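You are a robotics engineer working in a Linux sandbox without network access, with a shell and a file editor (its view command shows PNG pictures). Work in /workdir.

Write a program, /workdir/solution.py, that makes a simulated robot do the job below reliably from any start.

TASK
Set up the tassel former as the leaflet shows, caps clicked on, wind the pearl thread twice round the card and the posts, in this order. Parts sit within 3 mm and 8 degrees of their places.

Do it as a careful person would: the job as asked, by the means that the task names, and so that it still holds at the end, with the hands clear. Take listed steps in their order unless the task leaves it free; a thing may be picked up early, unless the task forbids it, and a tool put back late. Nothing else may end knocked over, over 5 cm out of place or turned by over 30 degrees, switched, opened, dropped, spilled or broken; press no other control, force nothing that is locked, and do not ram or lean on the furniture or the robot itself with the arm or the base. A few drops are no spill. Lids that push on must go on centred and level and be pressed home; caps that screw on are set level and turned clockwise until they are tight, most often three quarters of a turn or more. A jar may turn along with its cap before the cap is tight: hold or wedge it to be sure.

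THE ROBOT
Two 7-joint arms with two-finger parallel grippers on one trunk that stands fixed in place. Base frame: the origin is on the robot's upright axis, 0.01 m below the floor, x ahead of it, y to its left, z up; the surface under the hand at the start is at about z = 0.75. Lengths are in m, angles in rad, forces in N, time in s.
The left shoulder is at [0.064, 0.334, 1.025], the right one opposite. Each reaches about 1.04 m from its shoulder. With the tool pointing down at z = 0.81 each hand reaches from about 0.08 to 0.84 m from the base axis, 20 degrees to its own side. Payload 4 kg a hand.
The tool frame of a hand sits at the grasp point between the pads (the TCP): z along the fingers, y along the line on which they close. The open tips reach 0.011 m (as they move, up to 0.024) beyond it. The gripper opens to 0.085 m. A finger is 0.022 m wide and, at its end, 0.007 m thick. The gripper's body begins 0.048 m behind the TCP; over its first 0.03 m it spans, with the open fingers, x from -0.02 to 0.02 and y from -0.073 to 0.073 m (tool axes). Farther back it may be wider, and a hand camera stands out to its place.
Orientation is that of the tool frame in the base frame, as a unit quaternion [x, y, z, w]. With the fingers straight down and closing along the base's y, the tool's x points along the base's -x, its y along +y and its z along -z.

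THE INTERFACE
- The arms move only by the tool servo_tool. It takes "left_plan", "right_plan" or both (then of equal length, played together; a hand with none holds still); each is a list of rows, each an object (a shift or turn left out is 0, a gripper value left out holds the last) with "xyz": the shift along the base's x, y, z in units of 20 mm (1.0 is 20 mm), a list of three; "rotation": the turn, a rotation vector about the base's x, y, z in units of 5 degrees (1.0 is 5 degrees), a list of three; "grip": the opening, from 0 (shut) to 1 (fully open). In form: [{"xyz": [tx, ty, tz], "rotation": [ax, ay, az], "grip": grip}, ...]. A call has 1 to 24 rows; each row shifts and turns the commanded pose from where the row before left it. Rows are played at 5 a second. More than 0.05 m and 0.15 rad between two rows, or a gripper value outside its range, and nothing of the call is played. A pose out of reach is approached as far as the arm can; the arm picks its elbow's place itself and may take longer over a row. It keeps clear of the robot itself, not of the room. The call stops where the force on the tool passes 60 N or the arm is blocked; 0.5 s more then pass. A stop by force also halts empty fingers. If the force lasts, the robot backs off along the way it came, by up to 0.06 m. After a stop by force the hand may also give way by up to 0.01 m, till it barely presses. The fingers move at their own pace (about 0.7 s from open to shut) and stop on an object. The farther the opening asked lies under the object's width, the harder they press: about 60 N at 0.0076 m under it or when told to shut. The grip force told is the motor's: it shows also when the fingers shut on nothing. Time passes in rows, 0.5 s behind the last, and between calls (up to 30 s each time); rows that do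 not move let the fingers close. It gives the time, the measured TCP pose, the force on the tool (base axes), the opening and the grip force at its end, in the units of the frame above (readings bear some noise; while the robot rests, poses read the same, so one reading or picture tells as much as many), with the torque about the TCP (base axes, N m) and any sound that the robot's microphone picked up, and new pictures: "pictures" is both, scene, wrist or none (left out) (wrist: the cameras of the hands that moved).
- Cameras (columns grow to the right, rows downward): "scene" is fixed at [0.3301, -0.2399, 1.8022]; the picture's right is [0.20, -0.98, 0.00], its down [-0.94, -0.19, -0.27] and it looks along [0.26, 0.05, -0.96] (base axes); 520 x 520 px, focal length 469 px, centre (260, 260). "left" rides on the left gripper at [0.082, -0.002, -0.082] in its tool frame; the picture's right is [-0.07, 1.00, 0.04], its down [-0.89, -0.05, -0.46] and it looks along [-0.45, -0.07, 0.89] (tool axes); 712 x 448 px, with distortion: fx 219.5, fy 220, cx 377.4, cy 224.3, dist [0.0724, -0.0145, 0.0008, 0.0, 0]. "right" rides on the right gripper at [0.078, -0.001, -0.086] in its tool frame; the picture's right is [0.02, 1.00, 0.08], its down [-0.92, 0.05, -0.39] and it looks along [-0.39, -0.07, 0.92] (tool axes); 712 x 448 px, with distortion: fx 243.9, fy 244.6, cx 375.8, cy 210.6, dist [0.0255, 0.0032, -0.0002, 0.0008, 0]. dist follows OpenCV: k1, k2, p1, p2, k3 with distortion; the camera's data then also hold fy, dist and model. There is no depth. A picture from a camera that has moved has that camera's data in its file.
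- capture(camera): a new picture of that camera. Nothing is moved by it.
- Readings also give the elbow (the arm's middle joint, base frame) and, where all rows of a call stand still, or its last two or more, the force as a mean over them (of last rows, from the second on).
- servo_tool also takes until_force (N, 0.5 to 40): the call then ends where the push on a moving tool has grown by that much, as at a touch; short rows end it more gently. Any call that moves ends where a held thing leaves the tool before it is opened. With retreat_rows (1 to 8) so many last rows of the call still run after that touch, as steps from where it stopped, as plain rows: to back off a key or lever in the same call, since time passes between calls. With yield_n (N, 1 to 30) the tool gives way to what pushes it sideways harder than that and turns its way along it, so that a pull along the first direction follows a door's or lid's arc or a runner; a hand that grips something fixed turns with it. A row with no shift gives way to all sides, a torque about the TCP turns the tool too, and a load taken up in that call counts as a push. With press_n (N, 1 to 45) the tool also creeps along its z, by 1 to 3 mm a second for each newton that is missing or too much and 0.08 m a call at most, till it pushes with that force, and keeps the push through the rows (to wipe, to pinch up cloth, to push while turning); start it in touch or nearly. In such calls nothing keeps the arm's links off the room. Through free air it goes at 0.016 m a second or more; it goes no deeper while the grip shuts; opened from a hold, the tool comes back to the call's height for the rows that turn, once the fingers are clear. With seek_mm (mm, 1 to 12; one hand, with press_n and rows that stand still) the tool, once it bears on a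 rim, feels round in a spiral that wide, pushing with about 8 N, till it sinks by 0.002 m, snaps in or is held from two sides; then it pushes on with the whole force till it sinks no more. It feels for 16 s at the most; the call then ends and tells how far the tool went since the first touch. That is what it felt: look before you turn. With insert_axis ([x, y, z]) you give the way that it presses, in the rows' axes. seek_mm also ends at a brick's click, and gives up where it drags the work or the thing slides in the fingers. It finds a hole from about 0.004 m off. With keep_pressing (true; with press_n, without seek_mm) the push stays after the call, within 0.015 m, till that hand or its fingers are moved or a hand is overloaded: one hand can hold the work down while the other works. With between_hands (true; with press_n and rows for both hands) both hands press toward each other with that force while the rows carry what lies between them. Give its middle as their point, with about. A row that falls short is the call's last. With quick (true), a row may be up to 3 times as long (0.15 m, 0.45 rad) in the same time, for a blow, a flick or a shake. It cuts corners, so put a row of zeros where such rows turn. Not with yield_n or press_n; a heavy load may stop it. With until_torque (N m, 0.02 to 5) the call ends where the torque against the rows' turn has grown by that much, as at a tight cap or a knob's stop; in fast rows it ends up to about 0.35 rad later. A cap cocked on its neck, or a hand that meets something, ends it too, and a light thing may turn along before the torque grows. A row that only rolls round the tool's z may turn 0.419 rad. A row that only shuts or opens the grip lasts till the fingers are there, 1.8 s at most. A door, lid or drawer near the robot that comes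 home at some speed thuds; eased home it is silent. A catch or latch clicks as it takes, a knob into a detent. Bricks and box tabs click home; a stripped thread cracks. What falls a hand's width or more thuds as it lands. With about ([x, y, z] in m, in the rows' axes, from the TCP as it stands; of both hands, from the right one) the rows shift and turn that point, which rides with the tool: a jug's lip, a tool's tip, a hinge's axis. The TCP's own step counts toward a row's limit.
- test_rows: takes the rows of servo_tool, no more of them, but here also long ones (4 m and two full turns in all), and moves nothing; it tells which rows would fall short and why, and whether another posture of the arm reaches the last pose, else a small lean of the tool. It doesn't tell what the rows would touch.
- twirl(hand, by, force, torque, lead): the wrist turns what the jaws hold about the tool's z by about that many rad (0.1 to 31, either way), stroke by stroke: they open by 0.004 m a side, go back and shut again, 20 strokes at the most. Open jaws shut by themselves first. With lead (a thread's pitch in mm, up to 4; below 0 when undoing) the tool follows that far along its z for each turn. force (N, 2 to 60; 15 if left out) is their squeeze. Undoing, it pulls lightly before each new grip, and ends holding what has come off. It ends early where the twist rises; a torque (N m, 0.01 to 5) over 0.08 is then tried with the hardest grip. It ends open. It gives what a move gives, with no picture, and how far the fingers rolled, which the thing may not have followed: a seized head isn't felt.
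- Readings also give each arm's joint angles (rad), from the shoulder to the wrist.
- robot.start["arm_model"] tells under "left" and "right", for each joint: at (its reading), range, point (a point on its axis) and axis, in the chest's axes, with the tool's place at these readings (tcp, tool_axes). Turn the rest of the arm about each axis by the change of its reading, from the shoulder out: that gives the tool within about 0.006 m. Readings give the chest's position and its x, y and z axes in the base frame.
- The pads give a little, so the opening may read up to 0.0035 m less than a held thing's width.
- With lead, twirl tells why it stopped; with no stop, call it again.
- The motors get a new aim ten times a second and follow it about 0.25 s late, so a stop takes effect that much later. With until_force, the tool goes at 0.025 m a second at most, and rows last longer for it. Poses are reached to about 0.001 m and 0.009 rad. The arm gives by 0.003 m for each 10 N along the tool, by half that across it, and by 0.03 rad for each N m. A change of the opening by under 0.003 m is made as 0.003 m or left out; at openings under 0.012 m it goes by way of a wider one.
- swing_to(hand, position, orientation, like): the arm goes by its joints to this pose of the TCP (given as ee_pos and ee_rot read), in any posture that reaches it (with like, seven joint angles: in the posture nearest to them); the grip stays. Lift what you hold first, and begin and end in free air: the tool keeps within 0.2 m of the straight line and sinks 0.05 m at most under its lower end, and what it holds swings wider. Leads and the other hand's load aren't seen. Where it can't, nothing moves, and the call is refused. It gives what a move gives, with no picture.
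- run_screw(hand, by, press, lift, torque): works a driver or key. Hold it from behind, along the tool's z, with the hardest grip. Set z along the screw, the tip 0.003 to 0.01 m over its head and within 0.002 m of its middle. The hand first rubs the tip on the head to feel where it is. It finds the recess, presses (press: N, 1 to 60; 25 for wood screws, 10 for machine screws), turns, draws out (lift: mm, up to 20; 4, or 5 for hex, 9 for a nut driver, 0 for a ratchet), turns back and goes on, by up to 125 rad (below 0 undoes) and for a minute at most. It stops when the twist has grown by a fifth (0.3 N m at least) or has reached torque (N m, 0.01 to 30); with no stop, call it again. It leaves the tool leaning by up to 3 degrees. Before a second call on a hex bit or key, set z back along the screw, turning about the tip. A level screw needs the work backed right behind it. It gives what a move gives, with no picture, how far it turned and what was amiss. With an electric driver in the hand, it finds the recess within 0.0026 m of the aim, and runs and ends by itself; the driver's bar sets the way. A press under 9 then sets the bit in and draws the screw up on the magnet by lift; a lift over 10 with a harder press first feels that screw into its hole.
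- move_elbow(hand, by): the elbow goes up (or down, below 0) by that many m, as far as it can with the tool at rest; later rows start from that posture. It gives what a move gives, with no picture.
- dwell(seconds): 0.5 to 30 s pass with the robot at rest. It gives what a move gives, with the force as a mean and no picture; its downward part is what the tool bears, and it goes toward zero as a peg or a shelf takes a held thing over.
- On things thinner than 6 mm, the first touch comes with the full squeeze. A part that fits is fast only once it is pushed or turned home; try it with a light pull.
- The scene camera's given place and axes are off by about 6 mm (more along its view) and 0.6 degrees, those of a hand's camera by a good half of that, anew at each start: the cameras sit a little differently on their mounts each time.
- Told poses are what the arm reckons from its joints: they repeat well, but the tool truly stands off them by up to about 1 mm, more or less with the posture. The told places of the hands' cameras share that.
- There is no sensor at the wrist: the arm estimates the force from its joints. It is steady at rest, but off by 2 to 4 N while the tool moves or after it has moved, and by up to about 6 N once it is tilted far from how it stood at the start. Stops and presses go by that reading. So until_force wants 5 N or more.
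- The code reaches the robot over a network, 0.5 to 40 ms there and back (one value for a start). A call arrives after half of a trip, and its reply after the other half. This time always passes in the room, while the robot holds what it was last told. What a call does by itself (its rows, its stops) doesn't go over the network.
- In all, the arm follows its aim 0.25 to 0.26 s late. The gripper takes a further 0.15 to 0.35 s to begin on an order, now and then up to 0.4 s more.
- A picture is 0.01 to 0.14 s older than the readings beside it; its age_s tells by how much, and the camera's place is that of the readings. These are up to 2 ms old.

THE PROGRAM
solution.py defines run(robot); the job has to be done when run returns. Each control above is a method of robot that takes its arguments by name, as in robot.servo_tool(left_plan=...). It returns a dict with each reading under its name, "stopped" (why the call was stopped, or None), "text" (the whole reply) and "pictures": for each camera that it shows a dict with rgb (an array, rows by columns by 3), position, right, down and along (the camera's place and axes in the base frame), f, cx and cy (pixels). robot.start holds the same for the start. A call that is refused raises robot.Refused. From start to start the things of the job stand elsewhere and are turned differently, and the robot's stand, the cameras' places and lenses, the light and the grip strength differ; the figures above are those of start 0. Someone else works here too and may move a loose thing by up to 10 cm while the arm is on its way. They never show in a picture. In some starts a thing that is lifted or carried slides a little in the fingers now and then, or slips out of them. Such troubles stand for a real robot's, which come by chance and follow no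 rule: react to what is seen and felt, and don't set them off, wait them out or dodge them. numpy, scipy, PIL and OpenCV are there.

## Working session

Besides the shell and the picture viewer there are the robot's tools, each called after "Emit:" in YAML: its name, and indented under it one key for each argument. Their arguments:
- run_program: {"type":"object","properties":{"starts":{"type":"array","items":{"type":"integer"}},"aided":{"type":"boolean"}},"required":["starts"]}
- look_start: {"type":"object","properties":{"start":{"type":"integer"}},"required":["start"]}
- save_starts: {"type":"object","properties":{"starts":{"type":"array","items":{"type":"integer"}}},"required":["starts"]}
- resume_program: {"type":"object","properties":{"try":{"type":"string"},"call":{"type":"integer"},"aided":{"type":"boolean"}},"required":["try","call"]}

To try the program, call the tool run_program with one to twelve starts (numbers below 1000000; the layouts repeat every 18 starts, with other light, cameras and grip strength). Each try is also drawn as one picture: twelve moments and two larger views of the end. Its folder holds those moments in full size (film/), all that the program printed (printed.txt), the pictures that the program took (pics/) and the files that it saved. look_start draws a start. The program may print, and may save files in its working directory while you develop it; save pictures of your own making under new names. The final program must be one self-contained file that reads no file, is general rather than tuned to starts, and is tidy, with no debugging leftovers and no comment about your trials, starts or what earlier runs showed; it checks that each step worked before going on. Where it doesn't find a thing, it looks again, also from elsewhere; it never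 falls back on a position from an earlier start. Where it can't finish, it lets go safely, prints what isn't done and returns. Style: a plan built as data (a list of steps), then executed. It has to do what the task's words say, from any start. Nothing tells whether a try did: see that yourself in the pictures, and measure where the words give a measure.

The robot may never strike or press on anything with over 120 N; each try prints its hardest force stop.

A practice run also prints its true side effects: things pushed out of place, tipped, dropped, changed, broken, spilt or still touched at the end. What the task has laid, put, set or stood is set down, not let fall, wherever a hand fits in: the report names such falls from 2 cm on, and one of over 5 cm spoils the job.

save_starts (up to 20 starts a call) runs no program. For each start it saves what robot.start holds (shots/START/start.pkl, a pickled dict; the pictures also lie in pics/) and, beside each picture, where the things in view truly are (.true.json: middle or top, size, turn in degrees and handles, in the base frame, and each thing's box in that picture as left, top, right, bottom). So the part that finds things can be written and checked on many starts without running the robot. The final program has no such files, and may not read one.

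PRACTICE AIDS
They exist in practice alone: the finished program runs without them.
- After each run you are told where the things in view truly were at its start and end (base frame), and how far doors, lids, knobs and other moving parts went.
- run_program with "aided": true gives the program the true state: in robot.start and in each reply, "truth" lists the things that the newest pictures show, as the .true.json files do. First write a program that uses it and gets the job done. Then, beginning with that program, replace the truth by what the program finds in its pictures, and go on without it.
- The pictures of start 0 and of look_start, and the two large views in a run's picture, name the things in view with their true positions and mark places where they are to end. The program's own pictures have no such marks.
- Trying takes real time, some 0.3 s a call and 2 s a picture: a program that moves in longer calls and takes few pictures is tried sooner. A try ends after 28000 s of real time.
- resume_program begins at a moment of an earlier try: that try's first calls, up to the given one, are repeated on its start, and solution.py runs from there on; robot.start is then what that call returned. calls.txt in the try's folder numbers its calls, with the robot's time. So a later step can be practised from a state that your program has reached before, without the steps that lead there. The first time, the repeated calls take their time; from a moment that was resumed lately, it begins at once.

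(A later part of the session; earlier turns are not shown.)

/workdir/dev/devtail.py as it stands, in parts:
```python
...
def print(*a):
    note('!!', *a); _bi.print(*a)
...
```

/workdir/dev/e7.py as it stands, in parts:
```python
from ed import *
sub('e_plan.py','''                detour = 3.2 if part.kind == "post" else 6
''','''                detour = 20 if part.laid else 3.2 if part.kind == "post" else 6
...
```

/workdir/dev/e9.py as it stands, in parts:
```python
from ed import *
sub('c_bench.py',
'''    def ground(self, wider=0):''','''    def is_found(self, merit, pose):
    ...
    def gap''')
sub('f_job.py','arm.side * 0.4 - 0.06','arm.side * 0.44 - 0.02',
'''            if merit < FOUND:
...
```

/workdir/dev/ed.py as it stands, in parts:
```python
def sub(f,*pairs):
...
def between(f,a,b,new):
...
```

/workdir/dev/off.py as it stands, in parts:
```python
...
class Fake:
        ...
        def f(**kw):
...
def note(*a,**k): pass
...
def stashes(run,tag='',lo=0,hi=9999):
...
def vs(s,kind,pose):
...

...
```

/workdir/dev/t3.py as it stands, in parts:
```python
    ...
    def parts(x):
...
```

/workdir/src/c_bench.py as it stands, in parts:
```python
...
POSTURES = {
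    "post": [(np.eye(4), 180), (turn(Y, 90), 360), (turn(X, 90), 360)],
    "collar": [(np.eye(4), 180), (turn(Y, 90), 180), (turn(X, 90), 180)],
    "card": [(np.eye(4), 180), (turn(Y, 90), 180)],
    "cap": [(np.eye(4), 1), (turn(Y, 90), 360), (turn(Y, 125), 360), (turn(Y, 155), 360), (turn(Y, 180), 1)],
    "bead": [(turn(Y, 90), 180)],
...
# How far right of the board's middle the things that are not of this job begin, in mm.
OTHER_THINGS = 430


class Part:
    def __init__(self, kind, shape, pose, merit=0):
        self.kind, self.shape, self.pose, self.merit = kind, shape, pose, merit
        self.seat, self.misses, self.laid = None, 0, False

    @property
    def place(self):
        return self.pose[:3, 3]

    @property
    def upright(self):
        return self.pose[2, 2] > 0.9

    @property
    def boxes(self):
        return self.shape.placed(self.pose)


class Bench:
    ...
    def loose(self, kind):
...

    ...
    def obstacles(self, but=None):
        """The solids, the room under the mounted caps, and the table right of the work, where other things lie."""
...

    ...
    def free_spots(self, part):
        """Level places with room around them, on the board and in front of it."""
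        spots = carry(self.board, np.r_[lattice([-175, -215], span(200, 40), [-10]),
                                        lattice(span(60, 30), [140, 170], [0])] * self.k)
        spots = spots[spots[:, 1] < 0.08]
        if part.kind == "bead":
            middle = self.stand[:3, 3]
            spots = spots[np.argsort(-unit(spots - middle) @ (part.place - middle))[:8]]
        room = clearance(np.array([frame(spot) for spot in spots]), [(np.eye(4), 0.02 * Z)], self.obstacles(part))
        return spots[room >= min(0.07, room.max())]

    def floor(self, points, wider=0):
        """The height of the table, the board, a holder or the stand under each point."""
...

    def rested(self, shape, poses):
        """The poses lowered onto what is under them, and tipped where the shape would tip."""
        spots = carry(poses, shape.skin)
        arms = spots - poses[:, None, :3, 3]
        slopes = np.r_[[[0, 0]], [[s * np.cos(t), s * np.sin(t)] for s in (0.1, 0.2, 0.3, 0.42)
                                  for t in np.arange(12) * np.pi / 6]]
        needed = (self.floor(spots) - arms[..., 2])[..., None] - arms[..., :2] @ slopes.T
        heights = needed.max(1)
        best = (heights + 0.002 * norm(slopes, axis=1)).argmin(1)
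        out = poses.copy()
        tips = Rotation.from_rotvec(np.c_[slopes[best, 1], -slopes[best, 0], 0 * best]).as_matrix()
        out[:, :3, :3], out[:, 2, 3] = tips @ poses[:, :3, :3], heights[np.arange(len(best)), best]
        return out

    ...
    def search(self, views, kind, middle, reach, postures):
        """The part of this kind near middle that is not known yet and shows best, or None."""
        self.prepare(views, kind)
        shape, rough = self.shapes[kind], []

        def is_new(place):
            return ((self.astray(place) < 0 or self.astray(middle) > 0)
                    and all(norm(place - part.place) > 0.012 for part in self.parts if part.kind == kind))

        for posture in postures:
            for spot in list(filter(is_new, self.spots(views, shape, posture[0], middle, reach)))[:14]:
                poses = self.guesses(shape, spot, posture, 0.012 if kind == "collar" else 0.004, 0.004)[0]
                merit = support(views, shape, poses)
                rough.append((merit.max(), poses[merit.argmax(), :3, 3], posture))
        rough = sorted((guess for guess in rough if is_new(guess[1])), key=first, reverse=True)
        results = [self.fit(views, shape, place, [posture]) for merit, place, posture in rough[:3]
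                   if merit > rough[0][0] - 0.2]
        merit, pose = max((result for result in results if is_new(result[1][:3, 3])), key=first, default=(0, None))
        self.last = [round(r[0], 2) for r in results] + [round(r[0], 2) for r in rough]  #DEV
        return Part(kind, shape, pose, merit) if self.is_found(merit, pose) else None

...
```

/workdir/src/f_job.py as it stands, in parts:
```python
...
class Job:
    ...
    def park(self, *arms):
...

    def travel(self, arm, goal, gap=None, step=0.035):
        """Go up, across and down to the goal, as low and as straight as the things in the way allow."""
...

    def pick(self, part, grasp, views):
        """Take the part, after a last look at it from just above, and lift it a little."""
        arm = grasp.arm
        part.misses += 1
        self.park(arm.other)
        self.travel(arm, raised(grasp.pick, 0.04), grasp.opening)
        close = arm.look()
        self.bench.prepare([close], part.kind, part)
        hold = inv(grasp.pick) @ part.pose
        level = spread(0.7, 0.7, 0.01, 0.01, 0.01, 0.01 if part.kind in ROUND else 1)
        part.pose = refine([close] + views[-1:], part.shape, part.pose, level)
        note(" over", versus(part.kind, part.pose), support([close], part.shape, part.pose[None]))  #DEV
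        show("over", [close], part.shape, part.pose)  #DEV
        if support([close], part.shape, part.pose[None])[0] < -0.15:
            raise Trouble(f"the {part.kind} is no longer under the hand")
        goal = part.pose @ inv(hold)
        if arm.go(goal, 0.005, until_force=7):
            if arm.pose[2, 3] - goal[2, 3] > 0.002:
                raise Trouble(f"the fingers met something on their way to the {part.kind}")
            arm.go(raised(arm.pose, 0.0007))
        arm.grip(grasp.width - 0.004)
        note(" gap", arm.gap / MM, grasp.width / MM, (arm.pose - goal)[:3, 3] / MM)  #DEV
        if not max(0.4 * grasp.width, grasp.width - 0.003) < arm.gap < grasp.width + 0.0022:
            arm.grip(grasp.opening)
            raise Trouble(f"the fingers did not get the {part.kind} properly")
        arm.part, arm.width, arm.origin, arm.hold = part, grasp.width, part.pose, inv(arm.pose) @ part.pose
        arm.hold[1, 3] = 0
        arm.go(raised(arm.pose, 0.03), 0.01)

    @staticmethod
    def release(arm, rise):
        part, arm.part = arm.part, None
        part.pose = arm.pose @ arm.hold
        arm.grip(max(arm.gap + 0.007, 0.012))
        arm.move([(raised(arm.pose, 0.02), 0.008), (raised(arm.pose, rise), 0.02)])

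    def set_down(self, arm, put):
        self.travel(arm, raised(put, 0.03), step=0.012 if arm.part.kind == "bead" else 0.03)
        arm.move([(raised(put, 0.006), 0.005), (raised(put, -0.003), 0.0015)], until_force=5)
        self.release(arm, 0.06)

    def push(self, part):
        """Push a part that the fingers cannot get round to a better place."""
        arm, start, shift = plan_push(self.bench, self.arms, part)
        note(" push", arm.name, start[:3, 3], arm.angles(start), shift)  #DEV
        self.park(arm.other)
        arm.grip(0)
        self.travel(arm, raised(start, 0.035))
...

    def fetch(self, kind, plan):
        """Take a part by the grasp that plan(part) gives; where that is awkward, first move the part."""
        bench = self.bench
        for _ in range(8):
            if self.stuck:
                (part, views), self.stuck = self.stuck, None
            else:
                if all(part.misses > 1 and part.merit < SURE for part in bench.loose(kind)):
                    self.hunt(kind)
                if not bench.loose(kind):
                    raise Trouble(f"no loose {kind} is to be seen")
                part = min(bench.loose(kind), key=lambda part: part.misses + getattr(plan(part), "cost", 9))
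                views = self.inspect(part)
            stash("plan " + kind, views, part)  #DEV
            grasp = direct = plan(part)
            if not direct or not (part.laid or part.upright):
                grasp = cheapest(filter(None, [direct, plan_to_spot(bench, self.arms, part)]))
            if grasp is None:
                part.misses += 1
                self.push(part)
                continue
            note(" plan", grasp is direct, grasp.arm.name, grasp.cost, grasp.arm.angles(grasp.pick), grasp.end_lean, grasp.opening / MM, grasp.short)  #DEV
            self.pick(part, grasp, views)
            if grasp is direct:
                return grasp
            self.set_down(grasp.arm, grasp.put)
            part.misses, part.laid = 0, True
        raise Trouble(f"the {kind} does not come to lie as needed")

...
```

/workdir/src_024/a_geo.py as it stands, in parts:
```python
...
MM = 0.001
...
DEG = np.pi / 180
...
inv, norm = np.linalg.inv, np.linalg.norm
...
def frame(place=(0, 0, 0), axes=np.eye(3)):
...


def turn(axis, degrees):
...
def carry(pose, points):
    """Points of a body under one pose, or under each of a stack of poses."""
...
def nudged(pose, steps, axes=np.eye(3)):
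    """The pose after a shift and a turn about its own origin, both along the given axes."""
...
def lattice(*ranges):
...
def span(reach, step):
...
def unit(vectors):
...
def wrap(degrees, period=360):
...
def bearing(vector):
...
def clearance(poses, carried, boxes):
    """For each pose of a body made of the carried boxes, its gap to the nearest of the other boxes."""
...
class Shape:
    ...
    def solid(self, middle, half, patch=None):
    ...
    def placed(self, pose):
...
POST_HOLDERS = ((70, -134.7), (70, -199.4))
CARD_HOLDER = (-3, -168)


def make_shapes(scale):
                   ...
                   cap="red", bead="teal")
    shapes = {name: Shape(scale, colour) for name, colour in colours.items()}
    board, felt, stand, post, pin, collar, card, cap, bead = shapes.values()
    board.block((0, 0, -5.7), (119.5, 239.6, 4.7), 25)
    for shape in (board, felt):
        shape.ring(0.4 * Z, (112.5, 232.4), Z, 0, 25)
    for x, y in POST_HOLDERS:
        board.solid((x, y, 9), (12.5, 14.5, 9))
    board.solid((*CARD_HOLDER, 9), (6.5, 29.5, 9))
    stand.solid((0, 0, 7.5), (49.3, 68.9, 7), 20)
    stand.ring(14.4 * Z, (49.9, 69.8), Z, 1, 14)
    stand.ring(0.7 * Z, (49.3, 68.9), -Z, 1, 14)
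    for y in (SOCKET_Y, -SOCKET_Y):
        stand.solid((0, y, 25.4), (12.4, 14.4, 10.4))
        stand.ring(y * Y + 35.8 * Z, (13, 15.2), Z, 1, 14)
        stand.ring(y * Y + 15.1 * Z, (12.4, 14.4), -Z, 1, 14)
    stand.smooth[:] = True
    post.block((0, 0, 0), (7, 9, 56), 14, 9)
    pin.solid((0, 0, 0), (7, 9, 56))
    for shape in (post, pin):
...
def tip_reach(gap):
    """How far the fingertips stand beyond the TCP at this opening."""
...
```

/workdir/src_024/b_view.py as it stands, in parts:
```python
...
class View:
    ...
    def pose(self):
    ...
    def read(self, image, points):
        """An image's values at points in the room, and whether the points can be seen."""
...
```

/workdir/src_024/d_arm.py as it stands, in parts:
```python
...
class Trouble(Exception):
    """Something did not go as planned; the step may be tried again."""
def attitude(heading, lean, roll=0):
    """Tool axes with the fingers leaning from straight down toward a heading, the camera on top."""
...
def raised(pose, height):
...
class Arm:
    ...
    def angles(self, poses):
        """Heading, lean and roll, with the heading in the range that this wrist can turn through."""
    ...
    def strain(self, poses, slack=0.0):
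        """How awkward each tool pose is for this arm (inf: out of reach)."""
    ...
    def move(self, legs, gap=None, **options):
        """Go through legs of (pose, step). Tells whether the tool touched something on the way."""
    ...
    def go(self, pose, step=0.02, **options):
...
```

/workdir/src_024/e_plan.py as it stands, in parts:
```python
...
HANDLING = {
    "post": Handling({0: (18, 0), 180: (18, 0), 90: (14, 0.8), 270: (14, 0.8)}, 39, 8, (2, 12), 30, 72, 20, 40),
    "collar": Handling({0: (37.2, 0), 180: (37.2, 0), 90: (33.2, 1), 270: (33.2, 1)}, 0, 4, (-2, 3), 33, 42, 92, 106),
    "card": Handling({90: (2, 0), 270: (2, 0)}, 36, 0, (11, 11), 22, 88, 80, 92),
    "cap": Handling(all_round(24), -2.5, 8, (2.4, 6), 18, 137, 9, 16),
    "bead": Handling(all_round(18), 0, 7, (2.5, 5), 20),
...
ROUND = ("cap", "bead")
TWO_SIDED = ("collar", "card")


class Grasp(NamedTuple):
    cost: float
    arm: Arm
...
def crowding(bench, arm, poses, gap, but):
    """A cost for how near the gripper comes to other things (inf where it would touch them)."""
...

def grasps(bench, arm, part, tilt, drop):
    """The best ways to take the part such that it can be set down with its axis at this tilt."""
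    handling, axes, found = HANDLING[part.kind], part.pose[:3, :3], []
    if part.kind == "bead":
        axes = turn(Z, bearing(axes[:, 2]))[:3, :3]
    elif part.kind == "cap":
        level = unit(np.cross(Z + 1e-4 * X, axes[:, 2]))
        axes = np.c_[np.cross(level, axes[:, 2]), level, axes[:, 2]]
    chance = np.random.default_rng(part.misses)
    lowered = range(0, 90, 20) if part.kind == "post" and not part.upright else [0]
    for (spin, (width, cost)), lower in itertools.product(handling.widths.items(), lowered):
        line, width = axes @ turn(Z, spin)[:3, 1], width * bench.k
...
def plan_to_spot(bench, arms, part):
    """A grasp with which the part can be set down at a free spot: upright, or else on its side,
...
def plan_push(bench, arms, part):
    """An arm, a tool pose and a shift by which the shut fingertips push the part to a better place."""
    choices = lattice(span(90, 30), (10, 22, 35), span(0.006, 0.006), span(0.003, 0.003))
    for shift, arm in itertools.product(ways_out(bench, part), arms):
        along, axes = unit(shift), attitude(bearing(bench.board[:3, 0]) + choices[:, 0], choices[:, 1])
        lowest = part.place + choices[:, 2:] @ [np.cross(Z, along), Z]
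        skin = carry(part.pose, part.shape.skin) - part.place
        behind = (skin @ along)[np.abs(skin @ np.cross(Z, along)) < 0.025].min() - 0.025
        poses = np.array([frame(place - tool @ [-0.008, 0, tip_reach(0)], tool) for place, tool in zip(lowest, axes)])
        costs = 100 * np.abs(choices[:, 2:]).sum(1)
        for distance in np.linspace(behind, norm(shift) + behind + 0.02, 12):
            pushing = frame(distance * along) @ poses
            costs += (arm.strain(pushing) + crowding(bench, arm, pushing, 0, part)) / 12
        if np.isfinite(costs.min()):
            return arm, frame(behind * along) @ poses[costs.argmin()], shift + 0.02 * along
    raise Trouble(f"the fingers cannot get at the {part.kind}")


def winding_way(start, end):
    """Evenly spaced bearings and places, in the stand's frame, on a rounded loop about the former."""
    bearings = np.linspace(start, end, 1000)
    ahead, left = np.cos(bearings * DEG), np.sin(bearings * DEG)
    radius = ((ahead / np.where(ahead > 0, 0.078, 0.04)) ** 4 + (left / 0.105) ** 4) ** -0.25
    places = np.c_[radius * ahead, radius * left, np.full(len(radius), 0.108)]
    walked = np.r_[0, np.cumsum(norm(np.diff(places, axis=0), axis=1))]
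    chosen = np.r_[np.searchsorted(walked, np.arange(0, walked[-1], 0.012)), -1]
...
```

View /workdir/v/a.png

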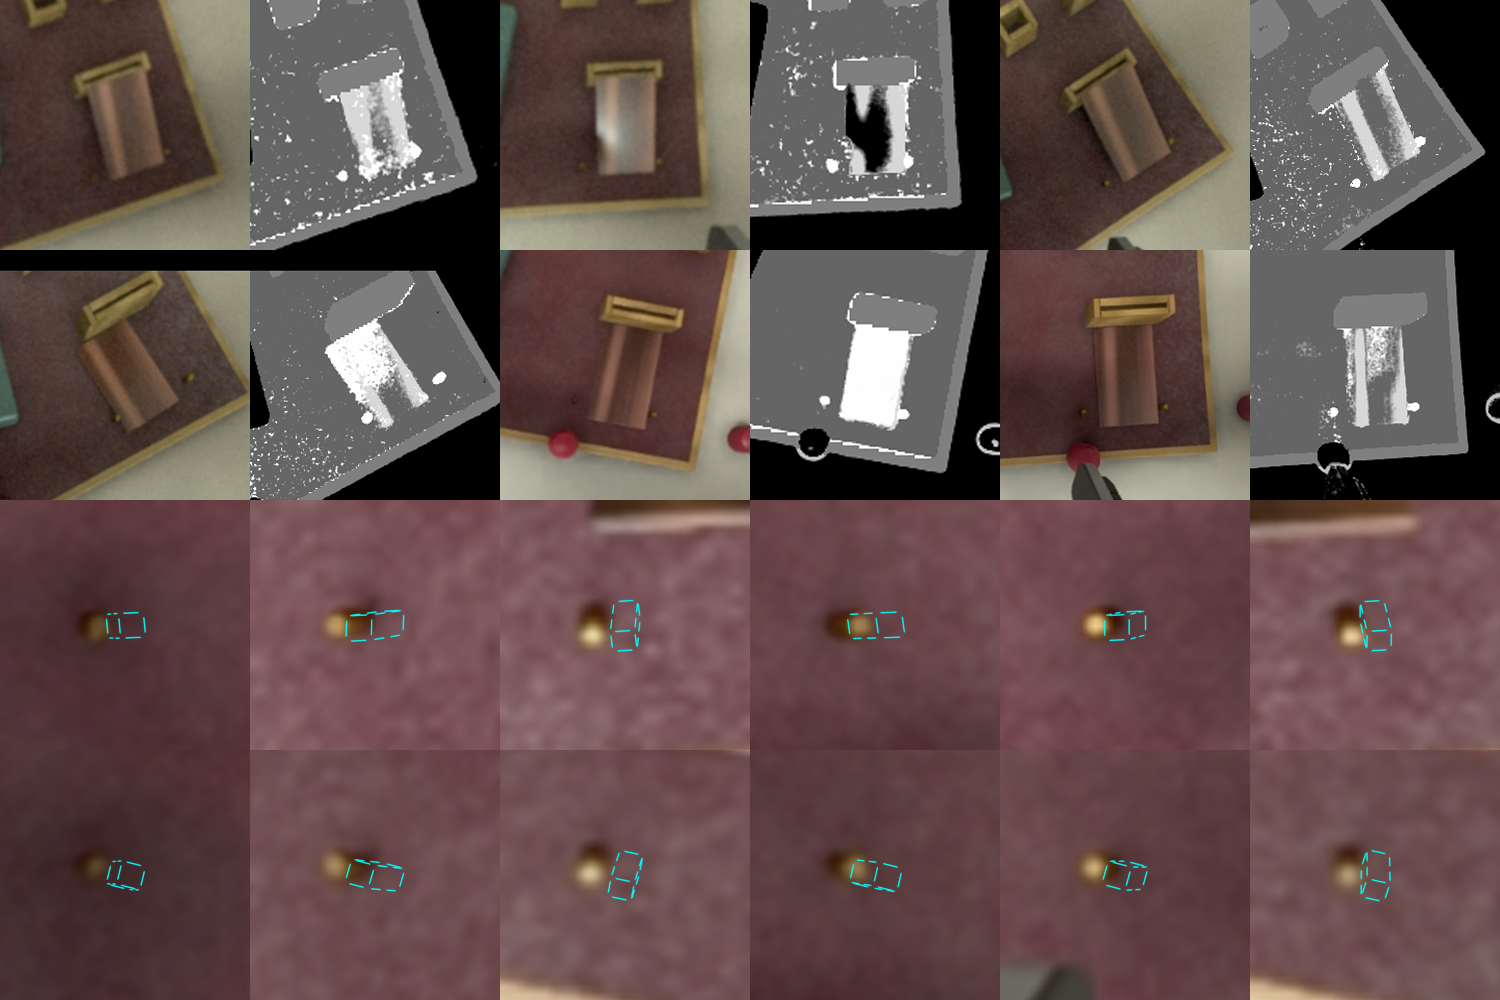

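```bash
cd /workdir/dev; cat > e10.py <<'E'
from ed import *
sub('a_geo.py','''CARD_HOLDER = (-3, -168)
''','''CARD_HOLDER = (-3, -168)
STUDS = ((-80, -130.5), (-80, -194.5))
''','''    board.solid((*CARD_HOLDER, 9), (6.5, 29.5, 9))
''','''    board.solid((*CARD_HOLDER, 9), (6.5, 29.5, 9))
    for x, y in STUDS:
        board.solid((x, y, 0), (2, 2, 8))
''')
sub('c_bench.py',
'''        spots = carry(poses, shape.skin)
        arms = spots - poses[:, None, :3, 3]
''','''        arms = carry(poses, shape.skin) - poses[:, None, :3, 3]
''','self.floor(spots) - arms[..., 2]','self.floor(carry(poses, 0.92 * shape.skin)) - arms[..., 2]',
'0.012 if kind == "collar" else 0.004, 0.004','0.012 if kind in ("collar", "card") else 0.004, 0.004',
'''        spots = spots[spots[:, 1] < 0.08]
''','''        spots = spots[spots[:, 1] < 0.08]
        for card in self.loose("card"):
            spots = spots[card.upright | (norm(spots - card.place, axis=1) > ROOM_FOR_CARD + 0.03)]
''',
'''OTHER_THINGS = 430
''','''OTHER_THINGS = 430
# How much room it may take to get a fallen card up again.
ROOM_FOR_CARD = 0.14
''')
sub('e_plan.py',
'''TWO_SIDED = ("collar", "card")
''','''TWO_SIDED = ("collar", "card")
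# A fallen card is lifted by one end to this slope, with the fingers this far open, and then taken by its faces.
SCOOP_SLOPE, SCOOP_GAP = 40, 0.016
SLIDE_GAP = 0.02
''',
'''def grasps(bench, arm, part, tilt, drop):
    """The best ways to take the part such that it can be set down with its axis at this tilt."""
    handling, axes, found = HANDLING[part.kind], part.pose[:3, :3], []
''','''def tip_at(place, axes, gap, side=0):
    """The tool pose with the leading corner of a leaning fingertip at the place (side 0: midway between both)."""
    return frame(place - axes @ [-0.008, side * gap / 2, tip_reach(gap)], axes)


def lying(place, direction):
    return frame(place) @ turn(Z, direction) @ turn(Y, 90)


def scoop_way(bench, card, pinch):
    """Tool poses that lead the lower finger under the end of a lying card and lift it on an arc."""
    out, length = -unit(card[:3, 2] * [1, 1, 0] * (pinch[:3, 2] @ card[:3, 2])), 80 * bench.k
    axes = turn(np.cross(out, Z), SCOOP_SLOPE)[:3, :3] @ pinch[:3, :3]
    hinge = np.r_[card[:2, 3], bench.table + 0.0065] - (length / 2 + 0.008) * out
    places = [hinge + length * (np.cos(slope) * out + np.sin(slope) * Z) - 0.005 * slope * out
              for slope in np.linspace(0, SCOOP_SLOPE * DEG, 5)]
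    return np.array([tip_at(place, axes, SCOOP_GAP, -np.sign(axes[2, 1]))
                     for place in [places[0] + 0.02 * out] + places])


def scoops(bench, arm, part, card):
    """The ways to take the card, lying at this pose, by an end that overhangs the board."""
    end, found = carry(card, lattice([0], [-12, 12], [29]) * bench.k), []
    if bench.floor(end).max() > bench.table or end[:, 2].min() < bench.table + 0.008:
        return []
    for heading, lean in itertools.product((90, -90), range(15, 51, 7)):
        pinch = card @ tip_at(34 * bench.k * Z, attitude(heading, lean), 0)
        way = scoop_way(bench, card, pinch)
        cost = lean / 15 + (arm.strain(way) + crowding(bench, arm, raised(way, 0.003), SCOOP_GAP, part)).max()
        found += [Grasp(cost, arm, pinch, 2 * bench.k, SCOOP_GAP, 90, lean)] * bool(np.isfinite(cost))
    return found


def grasps(bench, arm, part, tilt, drop):
    """The best ways to take the part such that it can be set down with its axis at this tilt."""
    handling, axes, found = HANDLING[part.kind], part.pose[:3, :3], []
    if part.flat:
        return [grasp for end in (0, 180)
                for grasp in scoops(bench, arm, part, lying(part.place, bearing(axes[:, 2]) + end))]
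''',
'''        poses = np.array([frame(place - tool @ [-0.008, 0, tip_reach(0)], tool) for place, tool in zip(lowest, axes)])
''','''        poses = np.array([tip_at(place, tool, 0) for place, tool in zip(lowest, axes)])
''',
'''def winding_way(''','''def ways_to_edge(bench, arms, part):
    """Ways, as poses, on which a fallen card slides over the board to where it can be scooped up."""
    things, start = bench.obstacles(part), np.r_[part.place[:2], bench.board[2, 3] + bench.k]
    flat, shares = lying(start, bearing(part.pose[:3, 2])), np.linspace(0, 1, 16)[:, None, None]

    def room(pose, steps):
        return clearance(nudged(pose, steps.reshape(-1, 6)), part.shape.boxes, things).reshape(steps.shape[:-1])

    bends = lattice(span(0.08, 0.008), span(0.08, 0.008), [0], [0], [0], [0])
    bends = bends[bench.floor(start + bends[:, :3], -15) > bench.table]
    tight = min(room(part.pose, np.zeros((1, 6)))[0] - 0.001, 0.001)
    bends = bends[room(part.pose, shares * bends).min(0) > tight]
    goals = [(-96, y, 180) for y in span(200, 6)] + [(x, 216 * side, 90 * side) for x in span(80, 8) for side in (-1, 1)]
    goals = [bench.board @ lying(np.array([x, y, 1]) * bench.k, direction) for x, y, direction in goals]
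    ends = [np.r_[goal[:3, 3] - start, 0, 0, wrap(bearing(goal[:3, 2]) - bearing(flat[:3, 2]), 180) * DEG]
            for goal in goals]
    for end, goal in sorted(zip(ends, goals), key=lambda pair: norm(pair[0][:2]) + 0.04 * abs(pair[0][5])):
        if len(bends) and room(flat, end[None])[0] > 0.002 and any(scoops(bench, arm, part, goal) for arm in arms):
            rooms = room(flat, bends + shares * (end - bends))
            costs = norm(bends, axis=1) + norm((end - bends)[:, :2], axis=1) - 10 * rooms.clip(0, 0.005).mean(0)
            costs[rooms.min(0) < -0.002] = np.inf
            if np.isfinite(costs.min()):
                bend = bends[costs.argmin()]
                yield nudged(flat, np.r_[shares[::15, 0] * bend, bend + shares[3::3, 0] * (end - bend)])


def plan_slide(bench, arms, part):
    """An arm and the tool poses with which its fingertips slide a fallen card to the board's edge, or None."""
    if bench.floor(carry(part.pose, part.shape.skin)).max() == bench.table:
        return None
    for way in ways_to_edge(bench, arms, part):
        options = []
        for arm, heading, lean in itertools.product(arms, range(-120, 121, 30), (8, 20, 32)):
            poses = way @ inv(way[0]) @ tip_at(part.place + bench.k * Z, attitude(heading, lean), SLIDE_GAP)
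            cost = lean / 30 + (arm.strain(poses) + crowding(bench, arm, raised(poses, 0.003), SLIDE_GAP, part)).max()
            options += [(cost, arm, poses)] * bool(np.isfinite(cost))
        if options:
            return min(options, key=first)[1:]
    return None


def winding_way(''')
sub('c_bench.py','''    @property
    def boxes(self):
        return self.shape.placed(self.pose)
''','''    @property
    def flat(self):
        return self.kind == "card" and abs(self.pose[2, 0]) > 0.55

    @property
    def boxes(self):
        return self.shape.placed(self.pose)
''')
between('f_job.py','    def pick(self, part, grasp, views):','        self.travel(arm, raised(grasp.pick, 0.04)','''    def reach(self, part, grasp, views):
        """Bring the open fingers round the part, after a last look at it from just above."""
        arm = grasp.arm
''')
sub('f_job.py','''            arm.go(raised(arm.pose, 0.0007))
''','''            arm.go(raised(arm.pose, 0.0007))

    def touch(self, arm, pose, gap):
        """Set the fingertips down gently at the pose; gives how much higher than it they came to rest."""
        self.travel(arm, raised(pose, 0.035), gap)
        arm.move([(raised(pose, 0.005), 0.005), (raised(pose, -0.008), 0.001)], until_force=5)
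        note(" touch", (arm.pose - pose)[:3, 3] / MM, arm.read("ft_force"))  #DEV
        if arm.pose[2, 3] > pose[2, 3] + 0.005:
            raise Trouble("the fingers met something on their way down")
        return arm.pose[2, 3] - pose[2, 3]

    def scoop(self, card, grasp):
        """Lift the overhanging end of a lying card on one finger, till the card is in line with the pads."""
        arm, way = grasp.arm, scoop_way(self.bench, card.pose, grasp.pick)
        higher = self.touch(arm, way[0], grasp.opening) + 0.0007
        arm.move([(raised(pose, higher), 0.004) for pose in way])
        card.pose = arm.pose @ inv(grasp.pick) @ card.pose

    def pick(self, part, grasp, views):
        """Take the part and lift it a little."""
        arm = grasp.arm
        part.misses += 1
        self.park(arm.other)
        if part.flat:
            self.scoop(part, grasp)
        else:
            self.reach(part, grasp, views)
''',
'''    def fetch(self, kind, plan):''','''    def slide(self, card):
        """Slide a fallen card over the board's edge under the fingertips, or first move a cap out of its way."""
        bench = self.bench
        found = plan_slide(bench, self.arms, card)
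        near = [cap for cap in bench.loose("cap") if norm(cap.place - card.place) < ROOM_FOR_CARD]
        if found:
            arm, way = found
            note(" slide", arm.name, (inv(bench.board) @ way)[[0, 1, -1], :3, 3] / bench.k, arm.angles(way[[0, -1]]))  #DEV
            self.park(arm.other)
            higher = self.touch(arm, way[0], SLIDE_GAP)
            arm.move([(raised(pose, higher), 0.003) for pose in way[1:]], press_n=7)
            note(" slid", (arm.pose - way[-1])[:3, 3] / MM, arm.read("ft_force"))  #DEV
            arm.go(raised(arm.pose, 0.035), 0.01)
            card.pose = bench.rested(card.shape, (way[-1] @ inv(way[0]) @ card.pose)[None])[0]
        elif near:
            grasp = self.fetch("cap", lambda cap: plan_to_spot(bench, self.arms, cap) if cap in near else None)
            self.set_down(grasp.arm, grasp.put)
        else:
            raise Trouble("the fingers cannot get at the card")

    def fetch(self, kind, plan):''',
'''                self.push(part)
''','''                (self.slide if part.flat else self.push)(part)
''')
E
python3 e10.py; cat > t73.py <<'E'
from off import *
for st in (19,23,24,25,26,28):
  for tag in ('hunt card','inspect card'):
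    for i,(s,job,V,part) in enumerate(stashes('025_%d'%st,tag)):
        t=s['truth']['laminate former card'][1][0]; b=job.bench
        if t['tilt']<30 or i>2: continue
        if part in b.parts: b.parts.remove(part)
        t0=time.time(); o=b.search(V,'card',s['more'].get('middle',np.array(t['centre'])),s['more'].get('reach',.14),POSTURES['card'])
        print(st,tag,s['n'],'%.0fs'%(time.time()-t0),np.array(b.last[:6]),o and vs(s,'card',o.pose),end=' ')
        if o:
            b.parts.append(o); t0=time.time(); f=plan_slide(b,job.arms,o)
            print('\n     %.0fs'%(time.time()-t0),f and (f[0].name,((inv(b.board)@f[1])[[0,1,-1],:2,3]/b.k).round().tolist(),f[0].angles(f[1][[0,-1]]).round().tolist()),end='')
        print(flush=True)
E
python3 t73.py
```

```text
19 hunt card 179 4s [0.59 0.46 0.12 0.07 0.07 0.07] [  1.54  -0.28   0.99   0.11  78.6  103.  ] 
     1s ('right', [[-43.0, -165.0], [-85.0, -157.0], [-92.0, -160.0]], [[30.0, 8.0, 0.0], [30.0, 8.0, 0.0]])
19 hunt card 195 10s [0.56 0.35 0.44 0.3  0.15 0.11] [  1.41   0.01   1.26   0.11  78.92 103.  ] 
     1s ('right', [[-43.0, -165.0], [-85.0, -157.0], [-92.0, -160.0]], [[30.0, 8.0, 0.0], [30.0, 8.0, 0.0]])
19 inspect card 202 3s [ 0.63  0.33 -0.02 -0.02 -0.04 -0.04] [ -0.87  -0.17   0.1    0.21  76.59 103.  ] 
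     1s ('right', [[-46.0, -165.0], [-88.0, -157.0], [-92.0, -160.0]], [[30.0, 8.0, 0.0], [30.0, 8.0, 0.0]])
19 inspect card 216 3s [ 0.59  0.18  0.    0.07  0.04 -0.04] [-0.88  0.22  0.3   0.05 90.19 90.  ] 
     1s ('right', [[-52.0, -150.0], [-85.0, -159.0], [-93.0, -158.0]], [[60.0, 8.0, 0.0], [56.0, 8.0, 0.0]])
23 hunt card 159 3s [0.78 0.59 0.16 0.14 0.11 0.03] [-0.76  0.55 -1.57 -0.23 95.21 84.  ] 
     1s ('right', [[-55.0, -141.0], [-61.0, -158.0], [-91.0, -161.0]], [[0.0, 8.0, 0.0], [1.0, 8.0, 0.0]])
23 inspect card 166 4s [0.77 0.17 0.1  0.11 0.05 0.  ] [-0.53  0.23 -1.14 -0.23 95.78 84.  ] 
     1s ('right', [[-54.0, -141.0], [-69.0, -159.0], [-91.0, -161.0]], [[0.0, 8.0, 0.0], [1.0, 8.0, 0.0]])
23 inspect card 179 3s [ 0.79  0.36  0.06  0.04  0.01 -0.08] [-0.47  0.27 -0.66 -0.28 95.71 84.  ] 
     1s ('right', [[-54.0, -141.0], [-61.0, -158.0], [-91.0, -161.0]], [[0.0, 8.0, 0.0], [1.0, 8.0, 0.0]])
24 hunt card 169 5s [0.84 0.73 0.12 0.1  0.04 0.03] [-1.68 -1.52 -0.25  0.16 90.03 90.  ] 
     1s ('right', [[-36.0, -105.0], [-36.0, -97.0], [-96.0, -97.0]], [[90.0, 8.0, 0.0], [85.0, 8.0, 0.0]])
24 inspect card 176 4s [0.31 0.85 0.24 0.2  0.03 0.03] [-1.36 -1.4  -0.22  0.18 90.11 90.  ] 
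     1s ('right', [[-36.0, -105.0], [-36.0, -97.0], [-96.0, -97.0]], [[90.0, 8.0, 0.0], [85.0, 8.0, 0.0]])
24 inspect card 189 2s [ 0.94  0.64 -0.05 -0.05 -0.08 -0.12] [-1.34 -1.21 -0.53 -0.29 90.16 90.  ] 
     1s ('right', [[-39.0, -105.0], [-39.0, -97.0], [-96.0, -97.0]], [[90.0, 8.0, 0.0], [86.0, 8.0, 0.0]])
25 hunt card 190 5s [ 0.71  0.68  0.25  0.02  0.   -0.02] [ 0.13 -0.58 -0.63  0.43 92.21 87.  ] 
     1s ('right', [[-24.0, -125.0], [-93.0, -75.0], [-97.0, -103.0]], [[0.0, 20.0, 0.0], [46.0, 20.0, 0.0]])
25 inspect card 196 4s [0.83 0.6  0.12 0.1  0.02 0.  ] [-0.04 -0.49 -0.24  0.24 92.8  87.  ] 
     1s ('right', [[-24.0, -125.0], [-93.0, -75.0], [-97.0, -103.0]], [[0.0, 20.0, 0.0], [46.0, 20.0, 0.0]])
25 inspect card 208 3s [0.47 0.22 0.32 0.12 0.1  0.04] [ 1.88  0.81 -5.23  0.7  90.04 90.  ] 
     1s ('right', [[-47.0, -130.0], [-56.0, -104.0], [-96.0, -103.0]], [[30.0, 20.0, 0.0], [98.0, 20.0, 0.0]])
26 hunt card 177 6s [ 0.84  0.6   0.13  0.01 -0.03 -0.03] [ 1.16  0.44 -1.1  -0.54 90.54 90.  ] 
     1s ('right', [[-64.0, 170.0], [-64.0, 170.0], [-68.0, 217.0]], [[30.0, 8.0, 0.0], [21.0, 8.0, 0.0]])
26 inspect card 183 2s [ 0.83  0.32  0.05 -0.05 -0.08 -0.14] [ 0.95 -0.16 -0.41 -0.29 90.21 90.  ] 
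     1s ('right', [[-64.0, 170.0], [-64.0, 170.0], [-68.0, 217.0]], [[30.0, 8.0, 0.0], [21.0, 8.0, 0.0]])
26 inspect card 194 2s [ 0.85  0.51  0.01 -0.02 -0.05 -0.16] [ 0.29  0.4  -0.44  0.24 90.33 90.  ] 
     0s ('right', [[-42.0, 169.0], [-42.0, 169.0], [-44.0, 217.0]], [[30.0, 8.0, 0.0], [21.0, 8.0, 0.0]])
28 hunt card 173 4s [0.74 0.24 0.21 0.25 0.18 0.13] [-0.38  0.26 -0.65 -0.12 89.4  90.  ] 
     5s None
28 inspect card 180 2s [ 0.62  0.24  0.02 -0.04 -0.07 -0.07] [-0.17  0.31 -0.39 -0.11 89.71 90.  ] 
     5s None
```

```bash
cd /workdir; ls; ls dev | head -150; wc -l src/*.py; cat dev/drop.py; cat dev/upto_card.py; cat dev/build.py
```

```text
dev
pics
runs
shots
solution.py
src
src_014
src_015
src_016
src_018
src_019
src_024
start0
v
build.py
devtail.py
drop.py
e1.py
e10.py
e2.py
e3.py
e4.py
e5.py
e6.py
e7.py
e8.py
e9.py
ed.py
flip.py
ims.py
kin.py
lastpics.py
lib0.py
lib1.py
mkdrop.py
mock.py
mont.py
multi.py
off.py
rec.py
reg.py
regd.py
regs.py
short.py
slips.py
sum.py
t1.py
t10.py
t11.py
t12.py
t13.py
t14.py
t15.py
t16.py
t17.py
t18.py
t19.py
t2.py
t20.py
t21.py
t22.py
t23.py
t24.py
t25.py
t26.py
t27.py
t28.py
t29.py
t3.py
t30.py
t31.py
t32.py
t33.py
t34.py
t35.py
t36.py
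t37.py
t38.py
t39.py
t4.py
t40.py
t41.py
t42.py
t43.py
t44.py
t5.py
t6.py
t60.py
t61.py
t62.py
t63.py
t64.py
t65.py
t66.py
t67.py
t68.py
t69.py
t7.py
t70.py
t71.py
t72.py
t73.py
t8.py
t9.py
tags.py
tr.py
truth.py
unused.py
upto_card.py
w.py
wv.py
z.py
zoom.py
   272 src/a_geo.py
   297 src/b_view.py
   294 src/c_bench.py
   214 src/d_arm.py
   287 src/e_plan.py
   654 src/f_job.py
  2018 total

_DROPS = {(0.32, -0.0424, 1.8051): ('card', 0, 0.05), (0.0088, -0.6943, 1.0642): ('card', 0, 0.08), (0.1929, 0.0607, 2.138): ('card', 0, 0.11), (0.4297, -0.2023, 1.7403): ('card', 0, 0.14), (0.3548, -0.0563, 1.8945): ('card', 0, 0.17), (0.4002, -0.2227, 1.7596): ('card', 0, 0.2), (0.3506, -0.1178, 1.8004): ('card', 0, 0.23), (0.0931, -0.4405, 2.2308): ('card', 0, 0.26), (0.2941, -0.3233, 1.7643): ('card', 0, 0.065), (0.283, -0.0473, 1.8136): ('card', 0, 0.1), (0.3459, -0.6866, 1.429): ('card', 0, 0.13), (0.3269, -0.1549, 1.761): ('card', 0, 0.16)}
_call = Arm.call
def _call2(arm, control, **kw):
    if 'drop' not in _S: _S['drop'] = _DROPS.get(tuple(round(float(x), 4) for x in arm.robot.start['pictures']['scene']['position'])); _S['way'] = 0
    d, rows = _S['drop'], kw.get(arm.name + '_plan')
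    if d and rows and arm.part and arm.part.kind == d[0] and 'until_force' not in kw and sum(p.kind == d[0] and p.seat is not None for p in _S['job'].bench.parts) == d[1]:
        for i, row in enumerate(rows):
            _S['way'] += norm(row.get('xyz', [0])) * 0.02
            if _S['way'] > d[2]:
                _S['drop'] = None; _call(arm, control, **{arm.name + '_plan': rows[:i + 1]})
                if len(d) == 4: arm.go(nudged(arm.pose, np.r_[0, 0, 0, d[3]] * DEG))
                if len(d) > 4:
                    b = _S['job'].bench; axes = attitude(*d[4])
                    _S['job'].travel(arm, frame(carry(b.board, np.array(d[3]) * b.k) - axes @ arm.hold[:3, 3], axes))
                print('TEST: fingers opened on purpose at', arm.pose[:3, 3].round(3)); arm.grip(arm.width + 0.014)
                return _call(arm, control, **{arm.name + '_plan': [{'grip': max(arm.width - 0.004, 0) / FULLY_OPEN}]})
    return _call(arm, control, **kw)
Arm.call = _call2

PLAN[:] = PLAN[:6] + PLAN[-1:]
TRIES = 2
import sys,glob
s=''.join(open(f).read() for f in sorted(glob.glob('/workdir/src/[a-z]_*.py')))
if 'final' in sys.argv: s=''.join(l for l in s.splitlines(True) if '#DEV' not in l)
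else:
    s+=open('/workdir/dev/devtail.py').read()
    for f in sys.argv[1:]: s+=open(f).read()
compile(s,'solution','exec'); open('/workdir/solution.py','w').write(s)
```

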